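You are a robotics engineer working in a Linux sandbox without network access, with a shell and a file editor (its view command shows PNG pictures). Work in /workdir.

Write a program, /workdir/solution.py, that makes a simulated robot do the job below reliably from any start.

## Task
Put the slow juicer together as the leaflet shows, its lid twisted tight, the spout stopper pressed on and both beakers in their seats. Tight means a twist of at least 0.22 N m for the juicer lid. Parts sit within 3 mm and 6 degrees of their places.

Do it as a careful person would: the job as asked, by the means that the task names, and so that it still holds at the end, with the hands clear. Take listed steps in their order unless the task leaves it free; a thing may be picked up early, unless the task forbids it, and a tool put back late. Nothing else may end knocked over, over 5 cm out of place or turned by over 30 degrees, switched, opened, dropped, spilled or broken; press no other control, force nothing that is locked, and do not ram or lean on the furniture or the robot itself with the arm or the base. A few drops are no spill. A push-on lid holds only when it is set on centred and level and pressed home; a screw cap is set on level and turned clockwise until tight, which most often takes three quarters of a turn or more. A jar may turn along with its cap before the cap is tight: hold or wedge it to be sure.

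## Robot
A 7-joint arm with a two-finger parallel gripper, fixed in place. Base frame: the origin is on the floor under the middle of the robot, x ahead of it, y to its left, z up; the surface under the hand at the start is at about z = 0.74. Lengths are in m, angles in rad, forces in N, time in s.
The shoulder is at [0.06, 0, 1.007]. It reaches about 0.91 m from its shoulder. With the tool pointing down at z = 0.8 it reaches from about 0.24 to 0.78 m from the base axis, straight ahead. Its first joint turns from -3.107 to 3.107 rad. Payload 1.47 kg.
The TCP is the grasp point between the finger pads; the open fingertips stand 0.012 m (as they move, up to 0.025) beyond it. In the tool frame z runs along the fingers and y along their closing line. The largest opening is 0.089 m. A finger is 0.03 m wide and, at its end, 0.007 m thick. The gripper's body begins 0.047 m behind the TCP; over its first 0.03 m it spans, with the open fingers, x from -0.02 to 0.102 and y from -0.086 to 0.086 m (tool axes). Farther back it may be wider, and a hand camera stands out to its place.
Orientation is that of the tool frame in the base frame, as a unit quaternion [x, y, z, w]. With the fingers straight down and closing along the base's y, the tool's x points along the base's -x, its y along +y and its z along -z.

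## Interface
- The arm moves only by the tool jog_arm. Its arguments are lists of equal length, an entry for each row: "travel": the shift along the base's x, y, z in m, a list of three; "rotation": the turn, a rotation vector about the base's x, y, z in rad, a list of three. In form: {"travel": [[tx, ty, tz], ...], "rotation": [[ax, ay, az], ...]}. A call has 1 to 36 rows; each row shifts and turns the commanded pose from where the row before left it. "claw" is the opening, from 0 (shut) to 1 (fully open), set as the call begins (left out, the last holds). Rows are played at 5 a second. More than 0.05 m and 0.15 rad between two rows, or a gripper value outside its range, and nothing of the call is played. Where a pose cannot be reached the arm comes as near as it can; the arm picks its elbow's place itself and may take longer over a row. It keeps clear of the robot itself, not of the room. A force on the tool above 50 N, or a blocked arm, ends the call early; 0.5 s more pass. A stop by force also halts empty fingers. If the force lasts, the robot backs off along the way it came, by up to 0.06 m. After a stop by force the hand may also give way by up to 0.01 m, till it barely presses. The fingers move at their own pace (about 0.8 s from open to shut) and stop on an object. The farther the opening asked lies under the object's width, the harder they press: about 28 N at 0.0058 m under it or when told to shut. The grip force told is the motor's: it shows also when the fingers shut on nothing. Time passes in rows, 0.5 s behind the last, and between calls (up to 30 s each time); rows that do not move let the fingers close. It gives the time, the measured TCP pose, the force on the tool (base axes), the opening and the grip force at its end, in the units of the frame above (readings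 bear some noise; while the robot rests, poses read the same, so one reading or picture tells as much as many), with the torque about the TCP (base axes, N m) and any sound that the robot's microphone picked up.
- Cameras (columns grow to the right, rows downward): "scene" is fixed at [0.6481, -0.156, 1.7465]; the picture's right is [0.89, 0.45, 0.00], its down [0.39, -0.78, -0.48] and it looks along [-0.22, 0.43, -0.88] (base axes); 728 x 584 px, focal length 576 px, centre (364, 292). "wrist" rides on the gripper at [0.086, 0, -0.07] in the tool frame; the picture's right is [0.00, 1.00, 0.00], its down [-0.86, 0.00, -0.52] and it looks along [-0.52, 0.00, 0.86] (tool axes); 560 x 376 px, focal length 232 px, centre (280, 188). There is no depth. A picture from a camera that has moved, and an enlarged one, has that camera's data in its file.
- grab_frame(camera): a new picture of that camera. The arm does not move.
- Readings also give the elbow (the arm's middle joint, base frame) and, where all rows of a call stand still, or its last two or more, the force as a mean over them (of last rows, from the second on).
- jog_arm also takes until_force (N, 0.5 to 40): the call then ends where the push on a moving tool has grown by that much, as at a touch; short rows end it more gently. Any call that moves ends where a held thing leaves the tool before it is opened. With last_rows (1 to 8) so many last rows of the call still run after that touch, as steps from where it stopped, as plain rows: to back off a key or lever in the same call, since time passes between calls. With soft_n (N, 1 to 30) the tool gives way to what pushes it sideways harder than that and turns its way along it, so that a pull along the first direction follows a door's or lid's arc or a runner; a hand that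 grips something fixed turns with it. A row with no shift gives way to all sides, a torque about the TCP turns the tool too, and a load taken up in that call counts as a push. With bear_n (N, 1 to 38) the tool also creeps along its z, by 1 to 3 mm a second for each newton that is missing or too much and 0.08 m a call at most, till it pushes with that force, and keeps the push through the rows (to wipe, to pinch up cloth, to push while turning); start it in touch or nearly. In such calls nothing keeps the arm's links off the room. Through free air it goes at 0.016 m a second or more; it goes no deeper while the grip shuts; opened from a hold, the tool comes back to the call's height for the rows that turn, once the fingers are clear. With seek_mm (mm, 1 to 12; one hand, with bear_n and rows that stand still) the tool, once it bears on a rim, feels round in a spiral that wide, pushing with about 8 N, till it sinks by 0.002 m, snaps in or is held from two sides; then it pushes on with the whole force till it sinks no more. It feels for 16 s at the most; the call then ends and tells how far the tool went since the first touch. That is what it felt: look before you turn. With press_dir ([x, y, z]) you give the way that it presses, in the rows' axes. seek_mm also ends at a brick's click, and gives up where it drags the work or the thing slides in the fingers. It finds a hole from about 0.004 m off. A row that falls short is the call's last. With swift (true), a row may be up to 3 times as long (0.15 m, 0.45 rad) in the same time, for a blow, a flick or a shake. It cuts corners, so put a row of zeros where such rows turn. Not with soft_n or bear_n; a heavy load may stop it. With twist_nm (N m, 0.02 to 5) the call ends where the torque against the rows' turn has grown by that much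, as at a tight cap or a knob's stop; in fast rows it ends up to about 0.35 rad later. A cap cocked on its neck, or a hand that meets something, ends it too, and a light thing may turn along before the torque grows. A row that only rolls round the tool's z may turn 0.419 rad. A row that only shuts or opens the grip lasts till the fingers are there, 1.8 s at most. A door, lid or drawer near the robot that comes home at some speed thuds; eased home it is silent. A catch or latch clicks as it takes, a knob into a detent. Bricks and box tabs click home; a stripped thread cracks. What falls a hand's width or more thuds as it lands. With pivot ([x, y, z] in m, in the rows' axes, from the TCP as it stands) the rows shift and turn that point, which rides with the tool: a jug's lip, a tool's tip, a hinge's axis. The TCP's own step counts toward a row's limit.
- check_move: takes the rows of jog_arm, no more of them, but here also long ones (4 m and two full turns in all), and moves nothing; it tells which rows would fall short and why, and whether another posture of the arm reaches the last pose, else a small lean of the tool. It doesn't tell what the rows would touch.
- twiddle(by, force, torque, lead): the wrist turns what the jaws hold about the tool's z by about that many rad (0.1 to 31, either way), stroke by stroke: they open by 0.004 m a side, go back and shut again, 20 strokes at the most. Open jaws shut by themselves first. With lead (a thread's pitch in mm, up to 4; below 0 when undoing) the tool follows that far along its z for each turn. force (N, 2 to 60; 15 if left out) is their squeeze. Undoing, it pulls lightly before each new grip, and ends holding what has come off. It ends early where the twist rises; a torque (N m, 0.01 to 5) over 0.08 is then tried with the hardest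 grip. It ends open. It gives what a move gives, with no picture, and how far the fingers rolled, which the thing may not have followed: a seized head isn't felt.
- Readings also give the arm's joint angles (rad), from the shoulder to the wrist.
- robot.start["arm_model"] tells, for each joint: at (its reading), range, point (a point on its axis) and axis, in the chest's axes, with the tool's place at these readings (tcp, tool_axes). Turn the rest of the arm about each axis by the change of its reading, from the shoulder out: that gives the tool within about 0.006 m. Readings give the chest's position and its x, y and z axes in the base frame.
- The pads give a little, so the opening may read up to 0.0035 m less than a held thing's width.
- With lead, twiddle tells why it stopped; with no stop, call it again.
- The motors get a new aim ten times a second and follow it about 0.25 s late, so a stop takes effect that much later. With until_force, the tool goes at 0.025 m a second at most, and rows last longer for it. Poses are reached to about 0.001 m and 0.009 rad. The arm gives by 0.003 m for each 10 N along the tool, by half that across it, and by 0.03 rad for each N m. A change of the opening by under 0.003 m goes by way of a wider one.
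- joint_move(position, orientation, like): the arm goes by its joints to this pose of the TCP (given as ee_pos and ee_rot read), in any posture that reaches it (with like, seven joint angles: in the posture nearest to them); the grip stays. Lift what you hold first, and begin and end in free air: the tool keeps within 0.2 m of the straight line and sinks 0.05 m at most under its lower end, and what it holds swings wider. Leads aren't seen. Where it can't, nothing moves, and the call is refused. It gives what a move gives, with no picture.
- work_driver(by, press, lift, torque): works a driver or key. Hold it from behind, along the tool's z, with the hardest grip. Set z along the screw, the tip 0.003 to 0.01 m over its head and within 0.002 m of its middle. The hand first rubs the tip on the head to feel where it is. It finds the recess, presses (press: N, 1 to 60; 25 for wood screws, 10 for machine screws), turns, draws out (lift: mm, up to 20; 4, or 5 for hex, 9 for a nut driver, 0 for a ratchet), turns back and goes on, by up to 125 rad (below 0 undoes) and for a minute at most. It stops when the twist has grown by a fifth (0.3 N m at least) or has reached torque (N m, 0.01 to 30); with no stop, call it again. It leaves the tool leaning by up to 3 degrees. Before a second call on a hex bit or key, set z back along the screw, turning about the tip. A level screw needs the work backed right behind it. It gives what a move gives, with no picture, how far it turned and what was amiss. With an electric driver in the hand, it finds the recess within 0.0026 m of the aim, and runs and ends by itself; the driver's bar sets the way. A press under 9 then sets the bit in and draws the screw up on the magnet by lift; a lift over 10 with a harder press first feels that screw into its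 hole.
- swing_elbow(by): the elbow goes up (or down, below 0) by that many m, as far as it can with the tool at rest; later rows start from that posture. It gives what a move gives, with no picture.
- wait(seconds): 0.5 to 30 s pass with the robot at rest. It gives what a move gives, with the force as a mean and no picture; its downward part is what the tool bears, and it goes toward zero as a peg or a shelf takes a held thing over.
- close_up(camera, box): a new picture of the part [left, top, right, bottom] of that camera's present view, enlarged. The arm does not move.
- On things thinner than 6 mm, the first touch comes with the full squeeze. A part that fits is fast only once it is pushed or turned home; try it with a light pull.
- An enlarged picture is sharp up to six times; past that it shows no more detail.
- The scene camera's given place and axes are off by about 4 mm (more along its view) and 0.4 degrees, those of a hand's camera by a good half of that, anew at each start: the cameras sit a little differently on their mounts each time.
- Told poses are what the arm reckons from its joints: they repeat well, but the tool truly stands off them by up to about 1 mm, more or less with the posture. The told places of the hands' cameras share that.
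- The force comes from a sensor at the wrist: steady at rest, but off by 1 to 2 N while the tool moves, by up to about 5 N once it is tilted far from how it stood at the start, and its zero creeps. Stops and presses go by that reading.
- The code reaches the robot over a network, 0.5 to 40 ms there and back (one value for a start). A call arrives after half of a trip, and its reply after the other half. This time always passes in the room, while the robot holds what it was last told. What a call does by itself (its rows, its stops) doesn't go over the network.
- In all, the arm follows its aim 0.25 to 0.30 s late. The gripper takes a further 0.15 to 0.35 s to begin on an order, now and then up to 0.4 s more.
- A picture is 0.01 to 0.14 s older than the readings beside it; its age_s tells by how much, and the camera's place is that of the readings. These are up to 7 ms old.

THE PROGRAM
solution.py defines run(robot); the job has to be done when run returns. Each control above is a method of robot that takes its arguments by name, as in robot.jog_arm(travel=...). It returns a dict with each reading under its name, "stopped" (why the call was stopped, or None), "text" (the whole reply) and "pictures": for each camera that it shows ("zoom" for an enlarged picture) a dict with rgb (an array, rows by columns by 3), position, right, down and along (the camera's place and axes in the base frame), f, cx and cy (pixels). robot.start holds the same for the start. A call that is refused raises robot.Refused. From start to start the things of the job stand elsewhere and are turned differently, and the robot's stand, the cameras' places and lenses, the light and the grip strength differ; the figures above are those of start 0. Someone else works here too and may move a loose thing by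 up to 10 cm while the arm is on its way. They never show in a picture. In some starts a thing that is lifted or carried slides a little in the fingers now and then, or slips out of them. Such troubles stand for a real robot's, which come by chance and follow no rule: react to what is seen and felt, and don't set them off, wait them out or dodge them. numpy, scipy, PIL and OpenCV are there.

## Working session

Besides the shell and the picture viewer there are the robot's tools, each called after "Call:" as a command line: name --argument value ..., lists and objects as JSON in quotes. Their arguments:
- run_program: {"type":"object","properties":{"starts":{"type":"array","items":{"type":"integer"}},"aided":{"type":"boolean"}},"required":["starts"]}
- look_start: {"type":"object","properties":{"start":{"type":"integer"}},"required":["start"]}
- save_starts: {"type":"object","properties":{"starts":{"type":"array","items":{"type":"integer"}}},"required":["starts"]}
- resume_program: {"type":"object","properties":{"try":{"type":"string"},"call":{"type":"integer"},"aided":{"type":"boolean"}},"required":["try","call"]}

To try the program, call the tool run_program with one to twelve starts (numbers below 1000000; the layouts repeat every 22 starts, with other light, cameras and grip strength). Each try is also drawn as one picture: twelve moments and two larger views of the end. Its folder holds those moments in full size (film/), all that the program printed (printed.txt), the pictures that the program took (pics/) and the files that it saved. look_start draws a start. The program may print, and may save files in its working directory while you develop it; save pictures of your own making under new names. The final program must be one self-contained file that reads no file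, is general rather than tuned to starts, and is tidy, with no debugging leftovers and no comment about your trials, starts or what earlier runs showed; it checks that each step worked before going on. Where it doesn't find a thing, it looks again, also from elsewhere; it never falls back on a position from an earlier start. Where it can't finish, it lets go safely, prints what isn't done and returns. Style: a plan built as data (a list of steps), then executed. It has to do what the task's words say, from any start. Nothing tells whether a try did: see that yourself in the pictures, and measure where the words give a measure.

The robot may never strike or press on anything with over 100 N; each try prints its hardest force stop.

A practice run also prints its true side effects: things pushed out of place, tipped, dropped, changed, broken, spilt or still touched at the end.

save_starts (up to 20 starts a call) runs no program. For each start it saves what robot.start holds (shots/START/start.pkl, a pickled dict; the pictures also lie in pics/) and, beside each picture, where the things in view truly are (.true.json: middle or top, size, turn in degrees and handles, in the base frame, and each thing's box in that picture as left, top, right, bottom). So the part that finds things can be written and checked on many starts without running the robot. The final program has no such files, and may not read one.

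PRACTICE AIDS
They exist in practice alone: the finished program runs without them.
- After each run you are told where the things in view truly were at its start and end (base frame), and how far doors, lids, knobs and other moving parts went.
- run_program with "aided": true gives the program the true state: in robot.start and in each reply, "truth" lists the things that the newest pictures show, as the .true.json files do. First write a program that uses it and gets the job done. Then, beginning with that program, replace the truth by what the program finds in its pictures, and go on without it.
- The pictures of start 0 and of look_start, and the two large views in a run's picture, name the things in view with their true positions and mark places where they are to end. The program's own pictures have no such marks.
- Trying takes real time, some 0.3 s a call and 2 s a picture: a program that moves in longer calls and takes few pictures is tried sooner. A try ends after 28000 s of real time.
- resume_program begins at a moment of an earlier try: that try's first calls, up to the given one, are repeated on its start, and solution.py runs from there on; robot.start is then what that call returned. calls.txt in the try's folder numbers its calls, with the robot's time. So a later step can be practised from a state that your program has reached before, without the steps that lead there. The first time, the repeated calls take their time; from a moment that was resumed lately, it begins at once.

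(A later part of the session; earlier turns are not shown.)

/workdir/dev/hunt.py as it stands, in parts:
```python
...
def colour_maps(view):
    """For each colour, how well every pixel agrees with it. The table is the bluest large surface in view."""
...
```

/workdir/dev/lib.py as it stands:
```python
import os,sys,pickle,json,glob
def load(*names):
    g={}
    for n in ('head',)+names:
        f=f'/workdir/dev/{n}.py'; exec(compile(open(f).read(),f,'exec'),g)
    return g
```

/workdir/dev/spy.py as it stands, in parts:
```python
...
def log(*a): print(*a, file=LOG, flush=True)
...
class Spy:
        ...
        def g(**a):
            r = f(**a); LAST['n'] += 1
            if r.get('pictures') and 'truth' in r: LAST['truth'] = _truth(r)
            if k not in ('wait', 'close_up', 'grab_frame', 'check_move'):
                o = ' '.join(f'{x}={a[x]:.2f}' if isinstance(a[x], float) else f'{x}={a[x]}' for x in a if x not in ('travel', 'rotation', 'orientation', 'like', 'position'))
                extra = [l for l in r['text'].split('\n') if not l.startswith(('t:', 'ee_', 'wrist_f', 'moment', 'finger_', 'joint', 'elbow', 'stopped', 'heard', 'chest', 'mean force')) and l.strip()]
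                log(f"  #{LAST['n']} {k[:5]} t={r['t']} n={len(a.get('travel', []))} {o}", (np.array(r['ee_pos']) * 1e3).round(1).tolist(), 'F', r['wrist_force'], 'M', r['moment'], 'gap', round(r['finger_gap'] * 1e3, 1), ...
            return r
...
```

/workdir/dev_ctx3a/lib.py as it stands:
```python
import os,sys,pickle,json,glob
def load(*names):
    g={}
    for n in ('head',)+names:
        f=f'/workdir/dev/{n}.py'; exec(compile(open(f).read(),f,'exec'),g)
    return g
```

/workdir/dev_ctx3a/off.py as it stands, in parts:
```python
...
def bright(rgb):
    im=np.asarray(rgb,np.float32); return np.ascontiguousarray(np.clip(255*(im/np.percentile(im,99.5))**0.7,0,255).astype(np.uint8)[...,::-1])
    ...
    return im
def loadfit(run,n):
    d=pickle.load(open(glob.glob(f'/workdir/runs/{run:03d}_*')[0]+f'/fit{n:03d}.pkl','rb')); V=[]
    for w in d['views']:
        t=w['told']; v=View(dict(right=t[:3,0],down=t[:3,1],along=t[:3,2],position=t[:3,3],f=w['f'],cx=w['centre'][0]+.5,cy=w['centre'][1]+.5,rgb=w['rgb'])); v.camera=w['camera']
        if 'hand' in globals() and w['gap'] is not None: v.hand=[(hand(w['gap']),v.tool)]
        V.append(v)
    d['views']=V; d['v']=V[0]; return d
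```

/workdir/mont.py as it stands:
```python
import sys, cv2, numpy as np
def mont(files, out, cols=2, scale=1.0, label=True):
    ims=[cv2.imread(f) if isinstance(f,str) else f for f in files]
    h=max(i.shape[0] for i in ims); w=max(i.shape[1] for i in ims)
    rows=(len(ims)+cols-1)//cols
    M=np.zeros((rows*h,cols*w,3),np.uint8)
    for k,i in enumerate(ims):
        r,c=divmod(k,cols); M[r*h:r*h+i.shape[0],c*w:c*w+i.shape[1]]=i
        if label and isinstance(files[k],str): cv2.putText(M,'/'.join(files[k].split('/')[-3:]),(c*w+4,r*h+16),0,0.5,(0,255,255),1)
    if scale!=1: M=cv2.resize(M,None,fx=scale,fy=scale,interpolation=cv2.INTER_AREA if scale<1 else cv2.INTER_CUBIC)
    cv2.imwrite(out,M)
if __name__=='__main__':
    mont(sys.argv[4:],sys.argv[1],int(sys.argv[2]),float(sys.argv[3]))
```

```bash
cd /workdir; cat > lg.sh <<'E'
#!/bin/bash
# lg.sh run_start (e.g. 15_7) [from-pattern] [count] [width]: compact log
f=/workdir/runs/$(printf %03d ${1%_*})_start${1#*_}/log.txt
if [ -n "$2" ]; then grep -A${3:-30} -m1 -- "$2" $f | cut -c1-${4:-210}; else grep -E "^[^ ]|fit|STOP|XTRA|HEARD|^    |wide" $f | cut -c1-150; fi
E
sed -i "s#d=pickle.load(open(glob.glob(f'/workdir/runs/{run:03d}_\*')\[0\]+f'/fit{n:03d}.pkl','rb'))#d=pickle.load(open(glob.glob(f'/workdir/runs/{run:03d}_start{start}')[0]+f'/{kind}{n:03d}.pkl','rb'))#; s/def loadfit(run,n):/def loadfit(run,n,start='*',kind='fit'):/" dev/off.py
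for s in 2 17; do grep -E "fit|wide" runs/015_start$s/log.txt | sed 's/ d \[.*\] at .*\] \([0-9.]*s\)/ \1/' | cut -c1-90; done; grep -E "fit|wide" runs/015_start7/log.txt | head -9;  grep -E "fit|wide" runs/015_start19/log.txt | head -12
```

```text
  wide003
  fit1 base 0.68 1.0s err [-1.4 2.4 0.4] tilt 0/0.0 yaw -30.0/-30.3
  fit2 base 0.56 1.0s err [-1.4 2.5 0.4] tilt 0/0.0 yaw -30.0/149.7
  fit3 leaflet 0.17 0.3s 
  wide008
  wide011
  fit4 leaflet 0.98 0.4s 
  fit5 base 0.73 0.8s err [1.9 -0.9 -0.1] tilt 0/0.2 yaw -30.0/-30.0
  fit6 base 0.81 0.7s err [1.3 2.3 -0.1] tilt 0/0.1 yaw -30.0/-30.1
  fit7 base 0.73 0.7s err [-1.6 1.5 0.0] tilt 0/0.1 yaw -30.0/-29.9
  fit8 base 0.80 0.7s err [-1.4 -1.5 -0.4] tilt 0/0.1 yaw -30.0/-30.0
  wide027
  fit9 pulp beaker 0.84 0.1s err [2.1 -0.4 -1.3] tilt 0/0.0
  fit10 juice beaker 0.67 0.1s err [-0.6 0.9 -0.5] tilt 0/0.0
  fit11 sieve 0.22 0.1s err [633.5 -179.8 1.1] tilt 0/0.0
  fit12 sieve 0.18 0.1s err [694.4 -205.1 -0.1] tilt 0/0.0
  fit13 sieve 0.19 0.1s err [647.1 -165.9 0.2] tilt 0/0.0
  fit14 bowl 0.57 0.6s err [-1.1 0.9 -0.8] tilt 0/0.0 yaw 105.0/105.1
  fit15 stopper 0.93 0.1s err [-0.1 0.3 -0.7] tilt 0/0.0
  fit16 gate 0.42 0.3s err [-16.0 13.5 -0.0] tilt 0/0.0 yaw -8.0/2.2
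  fit17 ring 0.80 0.1s err [1.2 0.1 -0.9] tilt 0/0.0
  fit18 cage 0.62 0.1s err [1.5 1.0 -0.3] tilt 0/0.0
  fit19 basket 0.73 0.2s err [0.2 0.4 0.2] tilt 0/0.0
  fit20 auger 0.47 0.1s err [-1.9 2.1 0.0] tilt 0/0.0
  fit21 lid 0.60 0.2s err [-0.1 0.3 -0.9] tilt 0/0.0
  fit22 hopper 0.89 0.1s err [-0.2 -0.1 -0.8] tilt 0/0.0
  fit23 pusher 0.70 0.1s err [0.8 0.2 -0.7] tilt 0/0.0
  wide045
  fit24 sieve 0.21 0.1s err [638.8 -189.6 0.3] tilt 0/0.0
  fit25 sieve 0.18 0.1s err [685.6 -156.9 0.8] tilt 0/0.0
  fit26 sieve 0.11 0.1s err [700.6 -203.5 0.4] tilt 0/0.0
  wide051
  fit27 sieve 0.83 0.1s err [0.3 0.2 0.1] tilt 0/0.0
  wide003
  fit1 base 0.62 2.7s err [-1.5 3.0 2.4] tilt 0/0.0 yaw -57.0/123.0
  fit2 base 0.64 1.1s err [-1.4 2.9 2.7] tilt 0/0.0 yaw -57.0/-57.2
  wide007
  wide010
  fit3 leaflet 0.25 0.4s 
  wide014
  wide017
  wide020
  wide023
  fit4 leaflet 0.71 0.4s 
  fit5 base 0.77 0.7s err [2.7 0.4 1.6] tilt 0/0.2 yaw -57.0/-57.2
  fit6 base 0.69 0.8s err [1.9 2.5 1.6] tilt 0/0.1 yaw -57.0/-56.8
  fit7 base 0.81 0.6s err [-0.8 1.9 1.6] tilt 0/0.2 yaw -57.0/-57.2
  fit8 base 0.68 0.6s err [-0.3 -0.5 1.6] tilt 0/0.2 yaw -57.0/-56.8
  wide039
  fit9 pulp beaker 0.45 0.1s err [-11.5 170.5 -2.0] tilt 0/0.0
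  fit10 juice beaker 0.18 0.1s err [209.3 35.5 -0.8] tilt 0/0.0
  fit11 juice beaker 0.19 0.1s err [136.4 -165.4 -0.3] tilt 0/0.0
  fit12 juice beaker 0.20 0.1s err [136.3 -131.1 1.5] tilt 0/0.0
  fit13 sieve 0.20 0.1s err [667.8 -12.7 -0.3] tilt 0/0.0
  fit14 bowl 0.24 0.8s err [-56.6 -194.9 5.1] tilt 0/0.0 yaw -137.0/-31.3
  fit15 bowl 0.54 0.7s err [0.4 3.4 0.5] tilt 0/0.0 yaw -137.0/-137.8
  fit16 gate 0.44 0.4s err [2.9 7.7 0.0] tilt 0/0.0 yaw -65.0/83.1
  fit17 ring 0.84 0.1s err [0.1 -0.1 -0.9] tilt 0/0.0
  fit18 cage 0.57 0.2s err [1.3 0.7 -0.7] tilt 0/0.0
  fit19 basket 0.87 0.2s err [0.3 0.7 0.4] tilt 0/0.0
  fit20 auger 0.67 0.1s err [-0.7 0.7 -0.2] tilt 0/0.0
  fit21 lid 0.60 0.2s err [-0.4 2.4 -0.3] tilt 0/0.0
  fit22 pusher 0.30 0.1s err [-174.6 84.5 0.1] tilt 0/0.0
  fit23 pusher 0.34 0.1s err [-242.0 740.1 0.4] tilt 0/0.0
  wide057
  fit24 sieve 0.22 0.2s err [646.4 26.6 -0.1] tilt 0/0.0
  fit25 sieve 0.24 0.1s err [613.8 -26.9 1.5] tilt 0/0.0
  wide062
  fit26 juice beaker 0.70 0.1s err [0.2 2.3 0.2] tilt 0/0.0
  fit27 sieve 0.79 0.2s err [0.0 1.2 0.1] tilt 0/0.0
  fit28 stopper 0.93 0.1s err [0.3 0.6 -0.6] tilt 0/0.0
  fit29 hopper 0.89 0.1s err [0.1 1.3 0.3] tilt 0/0.0
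  wide003
  fit1 base 0.47 d [-18.5 6.0 -6.0] [0.0 0.0 2.8] at [473.7 505.1 -6.0] 2.1s err [-2.3 0.1 -6.0] tilt 0/0.0 yaw -44.0/136.5
  fit2 base 0.60 d [18.5 -6.0 -6.3] [0.0 0.0 2.8] at [473.7 505.2 -6.3] 1.4s err [-2.3 0.2 -6.3] tilt 0/0.0 yaw -44.0/-43.5
  wide007
  wide010
  wide013
  wide016
  wide019
  wide022
  wide003
  fit1 base 0.42 d [-1.8 8.8 -1.9] [0.0 0.0 -8.8] at [480.6 380.6 -1.9] 1.9s err [-0.4 -1.4 -1.9] tilt 0/0.0 yaw -45.0/134.4
  fit2 base 0.56 d [1.6 -8.8 -3.2] [0.0 0.0 -8.2] at [480.5 380.8 -3.2] 0.8s err [-0.5 -1.2 -3.2] tilt 0/0.0 yaw -45.0/-45.0
  wide007
  wide010
  wide013
  wide016
  wide019
  wide022
  fit3 leaflet 0.24 d [-0.1 22.1 -0.0] [0.0 0.0 -13.8] at [656.1 611.9 -0.0] 0.3s 
  wide026
  fit4 leaflet 0.28 d [-2.0 -14.8 -1.4] [0.0 0.0 -14.9] at [733.0 547.4 -1.4] 0.5s 
```

```bash
cd /workdir; grep -E "fit.* (base|leaf)|survey" runs/015_start7/log.txt | cut -c1-140 | head -24; cat > tmp/t.py <<'E'
exec(open('/workdir/tmp/sf2.py').read())
ims=[]
for s,n in ((2,3),(7,3),(17,3),(19,3),(19,7),(19,10)):
    v=loadfit(15,n,s,'wide')['v']; M=colour_maps(v); im=bright(v.rgb); im[...,0]=np.maximum(im[...,0],M['print']*255); ims.append(im)
cv2.imwrite('tmp/a.png',np.vstack([np.hstack(ims[:3]),np.hstack(ims[3:])]))
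E
python tmp/t.py
```

```text
== 0 survey the table call 0 0.0 0
  fit1 base 0.47 d [-18.5 6.0 -6.0] [0.0 0.0 2.8] at [473.7 505.1 -6.0] 2.1s err [-2.3 0.1 -6.0] tilt 0/0.0 yaw -44.0/136.5
  fit2 base 0.60 d [18.5 -6.0 -6.3] [0.0 0.0 2.8] at [473.7 505.2 -6.3] 1.4s err [-2.3 0.2 -6.3] tilt 0/0.0 yaw -44.0/-43.5
  fit3 leaflet 0.99 d [0.1 -7.7 -4.3] [0.0 0.0 14.0] at [732.9 586.1 -4.3] 0.3s 
  fit4 base 0.43 d [-1.1 3.7 0.3] [-0.1 -0.3 0.2] at [475.5 508.6 0.3] 0.6s err [-0.7 4.0 0.3] tilt 0/0.3 yaw -44.0/-43.3
  fit5 base 0.48 d [-1.7 -1.2 0.3] [0.4 -0.2 -0.1] at [471.7 505.5 0.3] 0.7s err [-4.9 0.4 0.3] tilt 0/0.4 yaw -44.0/-43.6
  fit6 base 0.43 d [3.6 -2.2 -1.9] [-0.0 0.0 -0.7] at [474.8 501.1 -1.9] 0.6s err [-1.1 -3.9 -1.9] tilt 0/0.0 yaw -44.0/-44.3
  fit7 base 0.39 d [6.1 2.2 2.0] [-0.3 -0.3 -0.2] at [479.6 502.6 2.0] 0.6s err [3.6 -2.0 2.0] tilt 0/0.4 yaw -44.0/-43.7
survey the table: the views of the base do not agree
  fit8 base 0.65 d [-8.8 -6.9 -6.2] [0.0 0.0 1.3] at [473.4 504.9 -6.2] 0.9s err [-2.6 -0.1 -6.2] tilt 0/0.0 yaw -44.0/-43.6
  fit9 base 0.51 d [8.7 6.9 -5.4] [0.0 0.0 1.4] at [473.4 504.8 -5.4] 1.1s err [-2.6 -0.2 -5.4] tilt 0/0.0 yaw -44.0/136.5
  fit10 base 0.42 d [-1.0 4.3 0.7] [0.0 -0.2 -0.0] at [475.6 508.7 0.7] 0.7s err [-0.6 3.8 0.7] tilt 0/0.2 yaw -44.0/-43.6
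  fit11 base 0.46 d [-1.8 -0.6 0.2] [0.3 -0.2 -0.1] at [471.7 505.6 0.2] 0.9s err [-4.8 0.5 0.2] tilt 0/0.4 yaw -44.0/-43.6
  fit12 base 0.43 d [3.4 -2.0 -1.9] [-0.0 -0.1 -0.7] at [474.5 501.1 -1.9] 0.8s err [-1.5 -3.8 -1.9] tilt 0/0.1 yaw -44.0/-44.3
  fit13 base 0.39 d [6.6 2.7 1.4] [-0.3 -0.4 -0.0] at [480.0 502.3 1.4] 0.8s err [3.9 -2.0 1.4] tilt 0/0.5 yaw -44.0/-43.6
survey the table: the views of the base do not agree
  fit14 base 0.64 d [-8.6 -6.7 -6.2] [0.0 0.0 1.3] at [473.6 504.8 -6.2] 0.9s err [-2.4 -0.2 -6.2] tilt 0/0.0 yaw -44.0/-43.6
  fit15 base 0.48 d [8.6 6.7 0.3] [0.0 0.0 1.3] at [473.6 504.9 0.3] 1.0s err [-2.4 -0.1 0.3] tilt 0/0.0 yaw -44.0/136.5
  fit16 base 0.40 d [-1.2 4.6 0.9] [0.1 -0.1 -0.0] at [475.9 509.0 0.9] 0.8s err [-0.3 4.0 0.9] tilt 0/0.2 yaw -44.0/-43.6
  fit17 base 0.45 d [-1.8 -0.8 -0.1] [0.1 -0.1 -0.2] at [471.7 505.5 -0.1] 0.8s err [-4.4 0.4 -0.1] tilt 0/0.2 yaw -44.0/-43.7
  fit18 base 0.40 d [3.8 -1.6 -1.3] [0.2 0.0 -0.6] at [475.2 501.1 -1.3] 0.8s err [-0.9 -4.1 -1.3] tilt 0/0.2 yaw -44.0/-44.2
  fit19 base 0.39 d [6.4 2.5 1.8] [-0.3 -0.4 -0.0] at [480.0 502.2 1.8] 0.8s err [3.9 -2.1 1.8] tilt 0/0.5 yaw -44.0/-43.6
survey the table: the views of the base do not agree
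  fit20 base 0.48 d [-4.9 -6.8 -5.1] [0.0 0.0 3.2] at [473.6 504.7 -5.1] 1.0s err [-2.4 -0.3 -5.1] tilt 0/0.0 yaw -44.0/136.8
```

View /workdir/tmp/a.png

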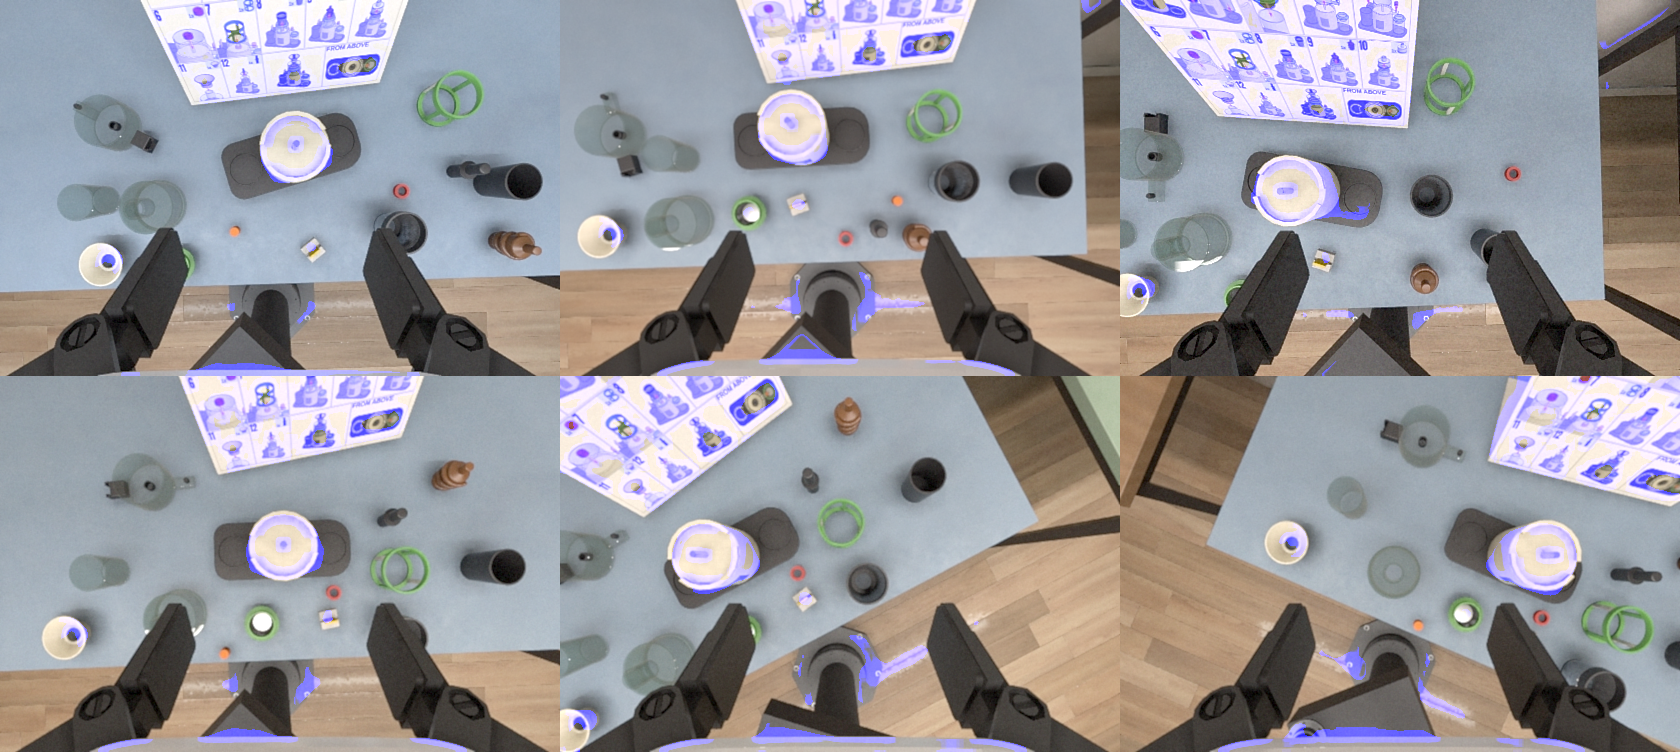

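```bash
cd /workdir; cat build.sh; wc -l dev/*.py
```

```text
#!/bin/bash
# usage: build.sh            -> final build ;  build.sh dev [RESUME_STATE|-] [LASTSTEP] -> logging build
cd /workdir/dev; cat head.py geom.py vision.py parts.py plan.py arm.py bench.py hunt.py ways.py job.py > /tmp/sol.py
if [ "$1" = dev ]; then cat spy.py aid.py >> /tmp/sol.py; r=None; [ -n "$2" ] && [ "$2" != - ] && r="'$(realpath /workdir/$2)'"; echo "RESUME = $r; LASTSTEP = ${3:-99}" >> /tmp/sol.py
else sed -i '/self\.note(/d' /tmp/sol.py; fi
cp /tmp/sol.py /workdir/solution.py; python /workdir/lint.py; wc -l /workdir/solution.py
   25 dev/aid.py
  203 dev/arm.py
   70 dev/bench.py
  252 dev/geom.py
    8 dev/head.py
   78 dev/hunt.py
  352 dev/job.py
    6 dev/lib.py
   41 dev/off.py
   53 dev/parts.py
   47 dev/plan.py
   48 dev/spy.py
  195 dev/vision.py
  133 dev/ways.py
   36 dev/x0.py
   26 dev/x1.py
 1573 total
```

```bash
cd /workdir; cat dev/head.py dev/geom.py dev/vision.py
```

```text
from collections import namedtuple
from functools import lru_cache
from itertools import product

import cv2
import numpy as np
from scipy.spatial.transform import Rotation

# ---------------------------------------------------------------- geometry

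MM = 1e-3
UP = np.array([0.0, 0.0, 1.0])


def unit(v):
    return v / np.maximum(np.linalg.norm(v, axis=-1, keepdims=True), 1e-12)


def turn(rotvec):
    return Rotation.from_rotvec(rotvec).as_matrix()


def rotvec(R):
    return Rotation.from_matrix(R).as_rotvec()


def wrap(angle):
    return (angle + np.pi) % (2 * np.pi) - np.pi


def pose(position=(0, 0, 0), R=np.eye(3)):
    T = np.eye(4)
    T[:3, :3], T[:3, 3] = R, position
    return T


def upright(position, yaw=0.0):
    return pose(position, turn([0, 0, yaw]))


def inverse(T):
    return pose(-T[:3, :3].T @ T[:3, 3], T[:3, :3].T)


def apply(T, points):
    return np.asarray(points) @ T[:3, :3].T + T[:3, 3]


def shifted(T, offset):
    return pose(T[:3, 3] + offset, T[:3, :3])


def nudged(T, change, frame):
    """T after a shift and a turn (six numbers) given in the axes of frame, about its origin."""
    return frame @ pose(change[:3], turn(change[3:])) @ inverse(frame) @ T


def apart(A, B):
    return float(np.linalg.norm((B - A)[:3, 3]))


def angle_between(A, B):
    return float(np.linalg.norm(rotvec(B[:3, :3] @ A[:3, :3].T)))


def between(A, B, share):
    return pose(A[:3, 3] + share * (B - A)[:3, 3], turn(share * rotvec(B[:3, :3] @ A[:3, :3].T)) @ A[:3, :3])


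def yaw_of(T):
    return float(np.arctan2(T[1, 0], T[0, 0]))


def lean_of(T):
    return float(np.arccos(np.clip(T[2, 2], -1, 1)))


class Outline:
    """A polygon (given in mm) with a table of signed distances."""

    def __init__(self, corners):
        p = np.array(corners, float) * MM
        self.points = p = p if cv2.contourArea(np.float32(corners), oriented=True) > 0 else p[::-1]
        along = np.roll(p, -1, 0) - p
        self.normals = unit(np.c_[along[:, 1], -along[:, 0]])
        self.sharp = np.sum(self.normals * np.roll(self.normals, 1, 0), 1) < np.cos(np.radians(50))
        self.cell = max(0.2 * MM, np.ptp(p, axis=0).max() / 600)
        self.low, self.high = p.min(0) - 10 * MM, p.max(0) + 10 * MM
        self.table = None

    def distance(self, q):
        if self.table is None:
            width, height = ((self.high - self.low) / self.cell).astype(int) + 2
            inside = np.zeros((height, width), np.uint8)
            cv2.fillPoly(inside, [np.round((self.points - self.low) / self.cell * 16).astype(np.int32)], 1, shift=4)
            spread = [cv2.distanceTransform(m, cv2.DIST_L2, cv2.DIST_MASK_PRECISE) for m in (1 - inside, inside)]
            self.table = (spread[0] - spread[1] + inside) * self.cell
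        near = np.clip(q, self.low, self.high)
        index = np.round((near - self.low) / self.cell).astype(int)
        return self.table[index[..., 1], index[..., 0]] + np.linalg.norm(q - near, axis=-1)


class Turned:
    """A solid of revolution about an upright axis; its section is given as (radius, height) in mm."""

    def __init__(self, section, x=0.0, clear=False, drawn=True):
        self.outline = Outline(section)
        self.centre = np.array([x * MM, 0.0, 0.0])
        self.clear, self.drawn = clear, drawn
        self.solid = Outline([(r if r > 0 else -9, z) for r, z in section])

    def distance(self, points):
        p = points - self.centre
        return self.solid.distance(np.stack([np.hypot(p[..., 0], p[..., 1]), p[..., 2]], -1))

    def surface(self, step):
        out = []
        corners = self.outline.points
        for a, b in zip(corners, np.roll(corners, -1, 0)):
            for r, z in np.linspace(a, b, int(np.linalg.norm(b - a) / step) + 1, endpoint=False):
                t = np.linspace(0, 2 * np.pi, int(2 * np.pi * r / step) + 1, endpoint=False)
                out.append(np.c_[r * np.cos(t), r * np.sin(t), np.full(len(t), z)])
        return np.concatenate(out) + self.centre

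    def edges(self, eye, step):
        """Points and tangents of the creases and outlines that an eye at this place can expect."""
        eye = eye - self.centre
        corners, normals = self.outline.points, self.outline.normals
        points, tangents = [], []
        for i, (r, z) in enumerate(corners):
            if r > 0:
                t = np.linspace(0, 2 * np.pi, max(24, int(2 * np.pi * r / step)), endpoint=False)
                out = np.c_[np.cos(t), np.sin(t), np.zeros(len(t))]
                p = r * out + z * UP
                a, b = (np.sum((n[0] * out + n[1] * UP) * (eye - p), 1) for n in (normals[i - 1], normals[i]))
                keep = (a * b < 0) | (self.outline.sharp[i] & (self.clear | (a > 0)))
                points.append(p[keep])
                tangents.append(np.cross(UP, out[keep]))
            (r2, z2), (nr, nz) = corners[(i + 1) % len(corners)], normals[i]
            if nr > 0.05:
                cos = (nr * r + nz * (z - eye[2])) / (nr * np.hypot(eye[0], eye[1]) + 1e-9)
                count = int(np.hypot(r2 - r, z2 - z) / step)
                for side in (-1, 1) if abs(cos) < 1 and count else ():
                    t = np.arctan2(eye[1], eye[0]) + side * np.arccos(cos)
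                    a, b = (np.array([q * np.cos(t), q * np.sin(t), h]) for q, h in ((r, z), (r2, z2)))
                    points.append(a + np.outer((np.arange(count) + 0.5) / count, b - a))
                    tangents.append(np.tile(unit(b - a), (count, 1)))
        return np.concatenate(points) + self.centre, np.concatenate(tangents)


class Prism:
    """An upright prism over a polygon, between two heights (all in mm)."""

    def __init__(self, corners, bottom, top, clear=False, drawn=True):
        self.outline = Outline(corners)
        self.bottom, self.top = bottom * MM, top * MM
        self.clear, self.drawn = clear, drawn

    def distance(self, points):
        a = self.outline.distance(points[..., :2])
        b = np.maximum(self.bottom - points[..., 2], points[..., 2] - self.top)
        return np.minimum(np.maximum(a, b), 0) + np.hypot(np.maximum(a, 0), np.maximum(b, 0))

    def surface(self, step):
        corners = self.outline.points
        rim = np.concatenate([np.linspace(a, b, int(np.linalg.norm(b - a) / step) + 1, endpoint=False)
                              for a, b in zip(corners, np.roll(corners, -1, 0))])
        grid = np.stack(np.meshgrid(*(np.arange(a, b, step) + step / 2 for a, b in
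                                      zip(corners.min(0), corners.max(0)))), -1).reshape(-1, 2)
        grid = grid[self.outline.distance(grid) < 0]
        layers = [(rim, z) for z in np.linspace(self.bottom, self.top, int((self.top - self.bottom) / step) + 2)]
        return np.concatenate([np.c_[xy, np.full(len(xy), z)] for xy, z in
                               layers + [(grid, self.bottom), (grid, self.top)]])

    def edges(self, eye, step):
        corners, normals = self.outline.points, self.outline.normals
        facing = np.sum(normals * (eye[:2] - corners), 1) > 0
        lines = []
        for i, (a, b) in enumerate(zip(corners, np.roll(corners, -1, 0))):
            for z, seen in ((self.top, eye[2] > self.top), (self.bottom, eye[2] < self.bottom)):
                if seen or facing[i] or self.clear:
                    lines.append((np.r_[a, z], np.r_[b, z]))
            if facing[i] != facing[i - 1] or (self.outline.sharp[i] and (facing[i] or self.clear)):
                lines.append((np.r_[a, self.bottom], np.r_[a, self.top]))
        points, tangents = [np.zeros((0, 3))], [np.zeros((0, 3))]
        for a, b in lines:
            count = max(1, int(np.linalg.norm(b - a) / step))
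            points.append(a + np.outer((np.arange(count) + 0.5) / count, b - a))
            tangents.append(np.tile(unit(b - a), (count, 1)))
        return np.concatenate(points), np.concatenate(tangents)


class Laid:
    """A solid moved to another pose."""

    def __init__(self, solid, T):
        self.solid, self.T, self.back = solid, T, inverse(T)
        self.clear, self.drawn = solid.clear, solid.drawn

    def distance(self, points):
        return self.solid.distance(apply(self.back, points))

    def surface(self, step):
        return apply(self.T, self.solid.surface(step))

    def edges(self, eye, step):
        points, tangents = self.solid.edges(apply(self.back, eye), step)
        return apply(self.T, points), tangents @ self.T[:3, :3].T


def slab(corners, half_width, **look):
    """A prism that lies along x, over a polygon in (y, z)."""
    return Laid(Prism(corners, -half_width, half_width, **look), pose(R=np.eye(3)[:, [1, 2, 0]]))


def block(x0, x1, y0, y1, bottom, top, **look):
    return Prism([(x0, y0), (x1, y0), (x1, y1), (x0, y1)], bottom, top, **look)


class Shape:
    """A rigid thing made of solids."""

    def __init__(self, *solids):
        self.solids = solids
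        self._surfaces = {}
        points = self.surface(8 * MM)
        self.middle, self.half = (points.min(0) + points.max(0)) / 2, np.ptp(points, axis=0) / 2
        self.radius = float(np.linalg.norm(points - self.middle, axis=1).max())
        self.height = float(points[:, 2].max())

    def surface(self, step):
        if step not in self._surfaces:
            self._surfaces[step] = np.concatenate([s.surface(step) for s in self.solids])
        return self._surfaces[step]

    def distance(self, points):
        return np.min([s.distance(points) for s in self.solids], 0)

    def edges(self, eye, step):
        points, tangents = (np.concatenate(a) for a in zip(*(s.edges(eye, step) for s in self.solids if s.drawn)))
        return points, tangents

    def hides(self, points, eye, margin):
        """Which points are hidden from the eye by the opaque solids, grown by margin."""
        opaque = [s for s in self.solids if not s.clear]
        hidden = np.zeros(len(points), bool)
        ways, lengths = unit(eye - points), np.linalg.norm(eye - points, axis=1)
        nearest = np.sum((self.middle - points) * ways, 1)
        chord = (self.radius + 2 * MM) ** 2 - np.sum((self.middle - points) ** 2, 1) + nearest ** 2
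        chord = np.sqrt(np.maximum(chord, 0))
        gone, end = np.maximum(nearest - chord, 0.5 * MM), np.minimum(nearest + chord, lengths - 5 * MM)
        busy = np.flatnonzero((gone < end) & bool(opaque))
        while len(busy):
            at = points[busy] + ways[busy] * gone[busy, None]
            room = np.min([s.distance(at) for s in opaque], 0) - margin
            hidden[busy] = room < 0
            gone[busy] += np.maximum(0.7 * room, 1.0 * MM)
            busy = busy[(room >= 0) & (gone[busy] < end[busy])]
        return hidden

# ---------------------------------------------------------------- pictures

CAMERA_MOUNT = pose([0.0856, 0.0, -0.0693], turn([0, -0.5436, 0]) @ turn([0, 0, np.pi / 2]))


class View:
    """A picture with the pose of its camera; hand and blinds list (shape, pose) of what may hide a thing."""

    def __init__(self, picture, correction=np.eye(4)):
        axes = Rotation.from_matrix(np.c_[picture["right"], picture["down"], picture["along"]]).as_matrix()
        self.told = pose(picture["position"], axes)
        self.camera = self.told @ correction
        self.tool = self.told @ inverse(CAMERA_MOUNT)
        self.f = picture["f"]
        self.centre = np.array([picture["cx"], picture["cy"]]) - 0.5
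        self.rgb = np.asarray(picture["rgb"], np.float32)
        self.size = np.array(self.rgb.shape[1::-1])
        self.hand, self.blinds = [], []
        r, g, b = np.moveaxis(np.sqrt(self.rgb + 4), -1, 0)
        self.tones = cv2.GaussianBlur(np.dstack([(r + g + b) / 3, 2 * (r - g), 2 * (b - g)]), (0, 0), 0.8)
        self._slopes = {}

    @property
    def eye(self):
        return self.camera[:3, 3]

    def project(self, points, camera=None):
        camera = self.camera if camera is None else camera
        p = (points - camera[:3, 3]) @ camera[:3, :3]
        return self.centre + self.f * p[..., :2] / np.maximum(p[..., 2:], 1e-3)

    def contains(self, pixels, border=0):
        return np.all((pixels >= border) & (pixels <= self.size - 1 - border), -1)

    def scale(self, point):
        """Pixels per metre at this point."""
        return self.f / np.maximum((point - self.eye) @ self.camera[:3, 2], 0.02)

    def slopes(self, blur):
        """How the tones change along the columns and along the rows."""
        blur = round(blur * 2) / 2
        if blur not in self._slopes:
            smooth = cv2.GaussianBlur(self.tones, (0, 0), blur)
            self._slopes[blur] = [cv2.Sobel(smooth, -1, *d, scale=np.hypot(blur, 1.5) * 2.5 / 8)
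                                  for d in ((1, 0), (0, 1))]
        return self._slopes[blur]

    def trace(self, shape, T, step=None):
        """The edge points of a shape that this view should show (in the shape's frame), with their normals."""
        eye = apply(inverse(T), self.eye)
        step = step or max(5 / self.scale(apply(T, shape.middle)), shape.radius / 60)
        points, tangents = shape.edges(eye, step)
        keep = self.contains(self.project(apply(T, points)), 4)
        keep[keep] = ~shape.hides(points[keep], eye, -0.3 * MM)
        for other, place in self.hand + self.blinds:
            into = inverse(place)
            keep[keep] = ~other.hides(apply(into @ T, points[keep]), apply(into, self.eye), 0.8 * MM)
        points, tangents = points[keep], tangents[keep]
        ahead = unit(self.project(apply(T, points + 0.2 * MM * tangents)) - self.project(apply(T, points)))
        return points, np.c_[-ahead[:, 1], ahead[:, 0]]

    def match(self, pixels, normals, reach):
        """The edge next to each pixel along its normal: where it is and how sure that is."""
        if not len(pixels):
            return pixels, np.zeros(0)
        across = np.arange(-int(reach) - 3, int(reach) + 3.1, 0.5)
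        tangents = np.c_[normals[:, 1], -normals[:, 0]]
        middle = pixels[:, None] + across[:, None] * normals[:, None]
        profile = np.mean([sample(self.tones, middle + k * tangents[:, None]) for k in (-4, -2, 0, 2, 4)], 0)
        rise = np.linalg.norm(profile[:, 4:] - profile[:, :-4], axis=2)
        across = across[3:-3]
        left, mid, right = rise[:, :-2], rise[:, 1:-1], rise[:, 2:]
        sure = mid ** 2 / (mid ** 2 + FAINT ** 2)
        merit = np.where((mid >= left) & (mid > right), sure * mid ** 0.3 * np.exp(-(across / reach) ** 2), 0)
        rows, best = np.arange(len(pixels)), merit.argmax(1)
        left, mid, right = left[rows, best], mid[rows, best], right[rows, best]
        offset = across[best] + np.clip(0.25 * (right - left) / np.maximum(2 * mid - left - right, 1e-6), -0.5, 0.5)
        return pixels + offset[:, None] * normals, np.where(merit[rows, best] > 0, sure[rows, best], 0)


FAINT = 0.2


def sample(image, pixels):
    pixels = np.asarray(pixels, np.float32)
    return cv2.remap(image, pixels[..., 0], pixels[..., 1], cv2.INTER_LINEAR, borderMode=cv2.BORDER_REPLICATE)


def edge_scores(view, shape, T, candidates, blur):
    """How well the shape's edges lie on the picture's at each candidate pose near T."""
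    points, normals = view.trace(shape, T)
    if len(points) < 10:
        return np.zeros(len(candidates))
    some = slice(None, None, len(points) // 350 + 1)
    points, normals = points[some], normals[some].astype(np.float32)
    du, dv = view.slopes(max(0.5, blur * view.scale(apply(T, shape.middle))))
    scores = []
    for chunk in np.array_split(candidates, len(candidates) // 1000 + 1):
        pixels = view.project(points @ chunk[:, :3, :3].transpose(0, 2, 1) + chunk[:, None, :3, 3])
        a, b = sample(du, pixels), sample(dv, pixels)
        across = np.linalg.norm(a * normals[:, :1] + b * normals[:, 1:], axis=2)
        along = np.linalg.norm(a * normals[:, 1:] - b * normals[:, :1], axis=2)
        scores.append(np.mean((across - along) / (across + along + 3 * FAINT) * view.contains(pixels), 1))
    return np.concatenate(scores)


def peaks(places, scores, distance, count):
    """The indices of the best scores whose places lie at least this far from each other."""
    found, scores = [], np.array(scores, float)
    while len(found) < count and np.isfinite(scores.max(initial=-np.inf)):
        found.append(scores.argmax())
        scores[np.linalg.norm(places - places[found[-1]], axis=1) < distance] = -np.inf
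    return found


def search(view, shape, T, frame, spans, step):
    """The best few poses on a grid round T; spans are shifts and turns in the axes of frame."""
    lever = max(np.linalg.norm(apply(T, shape.middle) - frame[:3, 3]), 0.7 * shape.radius)
    steps = np.r_[[step] * 3, [step / lever] * 3]
    grid = np.array(list(product(*(range(-n, n + 1) for n in np.round(spans / steps).astype(int)))))
    moves = np.tile(np.eye(4), (len(grid), 1, 1))
    moves[:, :3, :3], moves[:, :3, 3] = turn((grid * steps)[:, 3:]), (grid * steps)[:, :3]
    candidates = frame @ moves @ inverse(frame) @ T
    return candidates[peaks(grid, edge_scores(view, shape, T, candidates, 0.4 * step), 1.9, 3)]


def edge_terms(view, shape, T, reach):
    """Matches the shape's edges; gives their misfit (m) as a function of the poses, and their weights."""
    points, normals = view.trace(shape, T)
    scale = view.scale(apply(T, shape.middle))
    found, sure = view.match(view.project(apply(T, points)), normals, max(reach * scale, 1.5))

    def misfit(place, camera=None):
        return np.sum((view.project(apply(place, points), camera) - found) * normals, 1) / scale

    return misfit, sure, max(reach, 1.5 / scale)


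def solve(misfits, weights, reach, sigmas, start):
    """Robust least squares: the numbers that fit best, each held near zero by its sigma."""
    x = start.copy()
    free = np.flatnonzero(sigmas)
    for _ in range(3):
        r = misfits(x)
        J = np.stack([(misfits(x + 1e-5 * np.eye(len(x))[i]) - r) / 1e-5 for i in free], 1)
        w = weights / (1 + (r / (0.3 * reach)) ** 2) ** 2 / (1.0 * MM) ** 2
        prior = 1 / sigmas[free] ** 2
        x[free] -= np.linalg.solve(J.T @ (J * w[:, None]) + np.diag(prior), J.T @ (w * r) + prior * x[free])
    return x


def refine(view, shape, T, frame, sigmas, reaches=(2 * MM, 1.2 * MM, 0.7 * MM)):
    """The pose near T whose edges fit the view best, and the share of its edges that were found.

    The shape may look a little larger or smaller than it is, so its size says little about its distance.
    """
    x, sigmas = np.zeros(7), np.r_[sigmas, 0.2 * MM / shape.radius]

    def placed(numbers):
        return nudged(T, numbers[:6], frame) @ pose(-numbers[6] * shape.middle, (1 + numbers[6]) * np.eye(3))

    for reach in reaches:
        misfit, weights, reach = edge_terms(view, shape, placed(np.r_[x[:6], 0]), reach)
        if len(weights) < 12:
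            return T, 0.0
        x = solve(lambda numbers: misfit(placed(numbers)), weights, reach, sigmas, x)
    return nudged(T, x[:6], frame), float(np.mean(weights * (np.abs(misfit(placed(x))) < 0.5 * reach)))


def calibrate(sightings, places, correction):
    """Fits the camera's true place on its mount to sightings (view, shape, key, pose) of things on the table.

    Gives the correction of the camera's told pose, the poses of the things, and the median misfit.
    """
    keys = list(places)
    sigmas = np.r_[[4 * MM] * 3, [0.004] * 3, [20 * MM, 20 * MM, 0.5 * MM, 0, 0, 0.1] * len(keys)]
    x = np.r_[correction[:3, 3], rotvec(correction[:3, :3]), np.zeros(6 * len(keys))]

    def unpack(numbers):
        return (pose(numbers[:3], turn(numbers[3:6])),
                {k: nudged(places[k], numbers[6 + 6 * i:12 + 6 * i], places[k]) for i, k in enumerate(keys)})

    terms = [edge_terms(view, shape, T, 1.0 * MM) for view, shape, _, T in sightings]
    for reach in (30 * MM, 1.5 * MM, 1.0 * MM, 0.7 * MM):
        def misfits(numbers):
            fix, at = unpack(numbers)
            return np.concatenate([t[0](at[key], view.told @ fix) for t, (view, _, key, _) in zip(terms, sightings)])

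        x = solve(misfits, np.concatenate([t[1] for t in terms]), reach, sigmas, x)
        correction, fitted = unpack(x)
        for view, *_ in sightings:
            view.camera = view.told @ correction
        terms = [edge_terms(view, shape, fitted[key], min(reach, 1.5 * MM)) for view, shape, key, _ in sightings]
    return correction, fitted, float(np.median(np.abs(misfits(x))))
```

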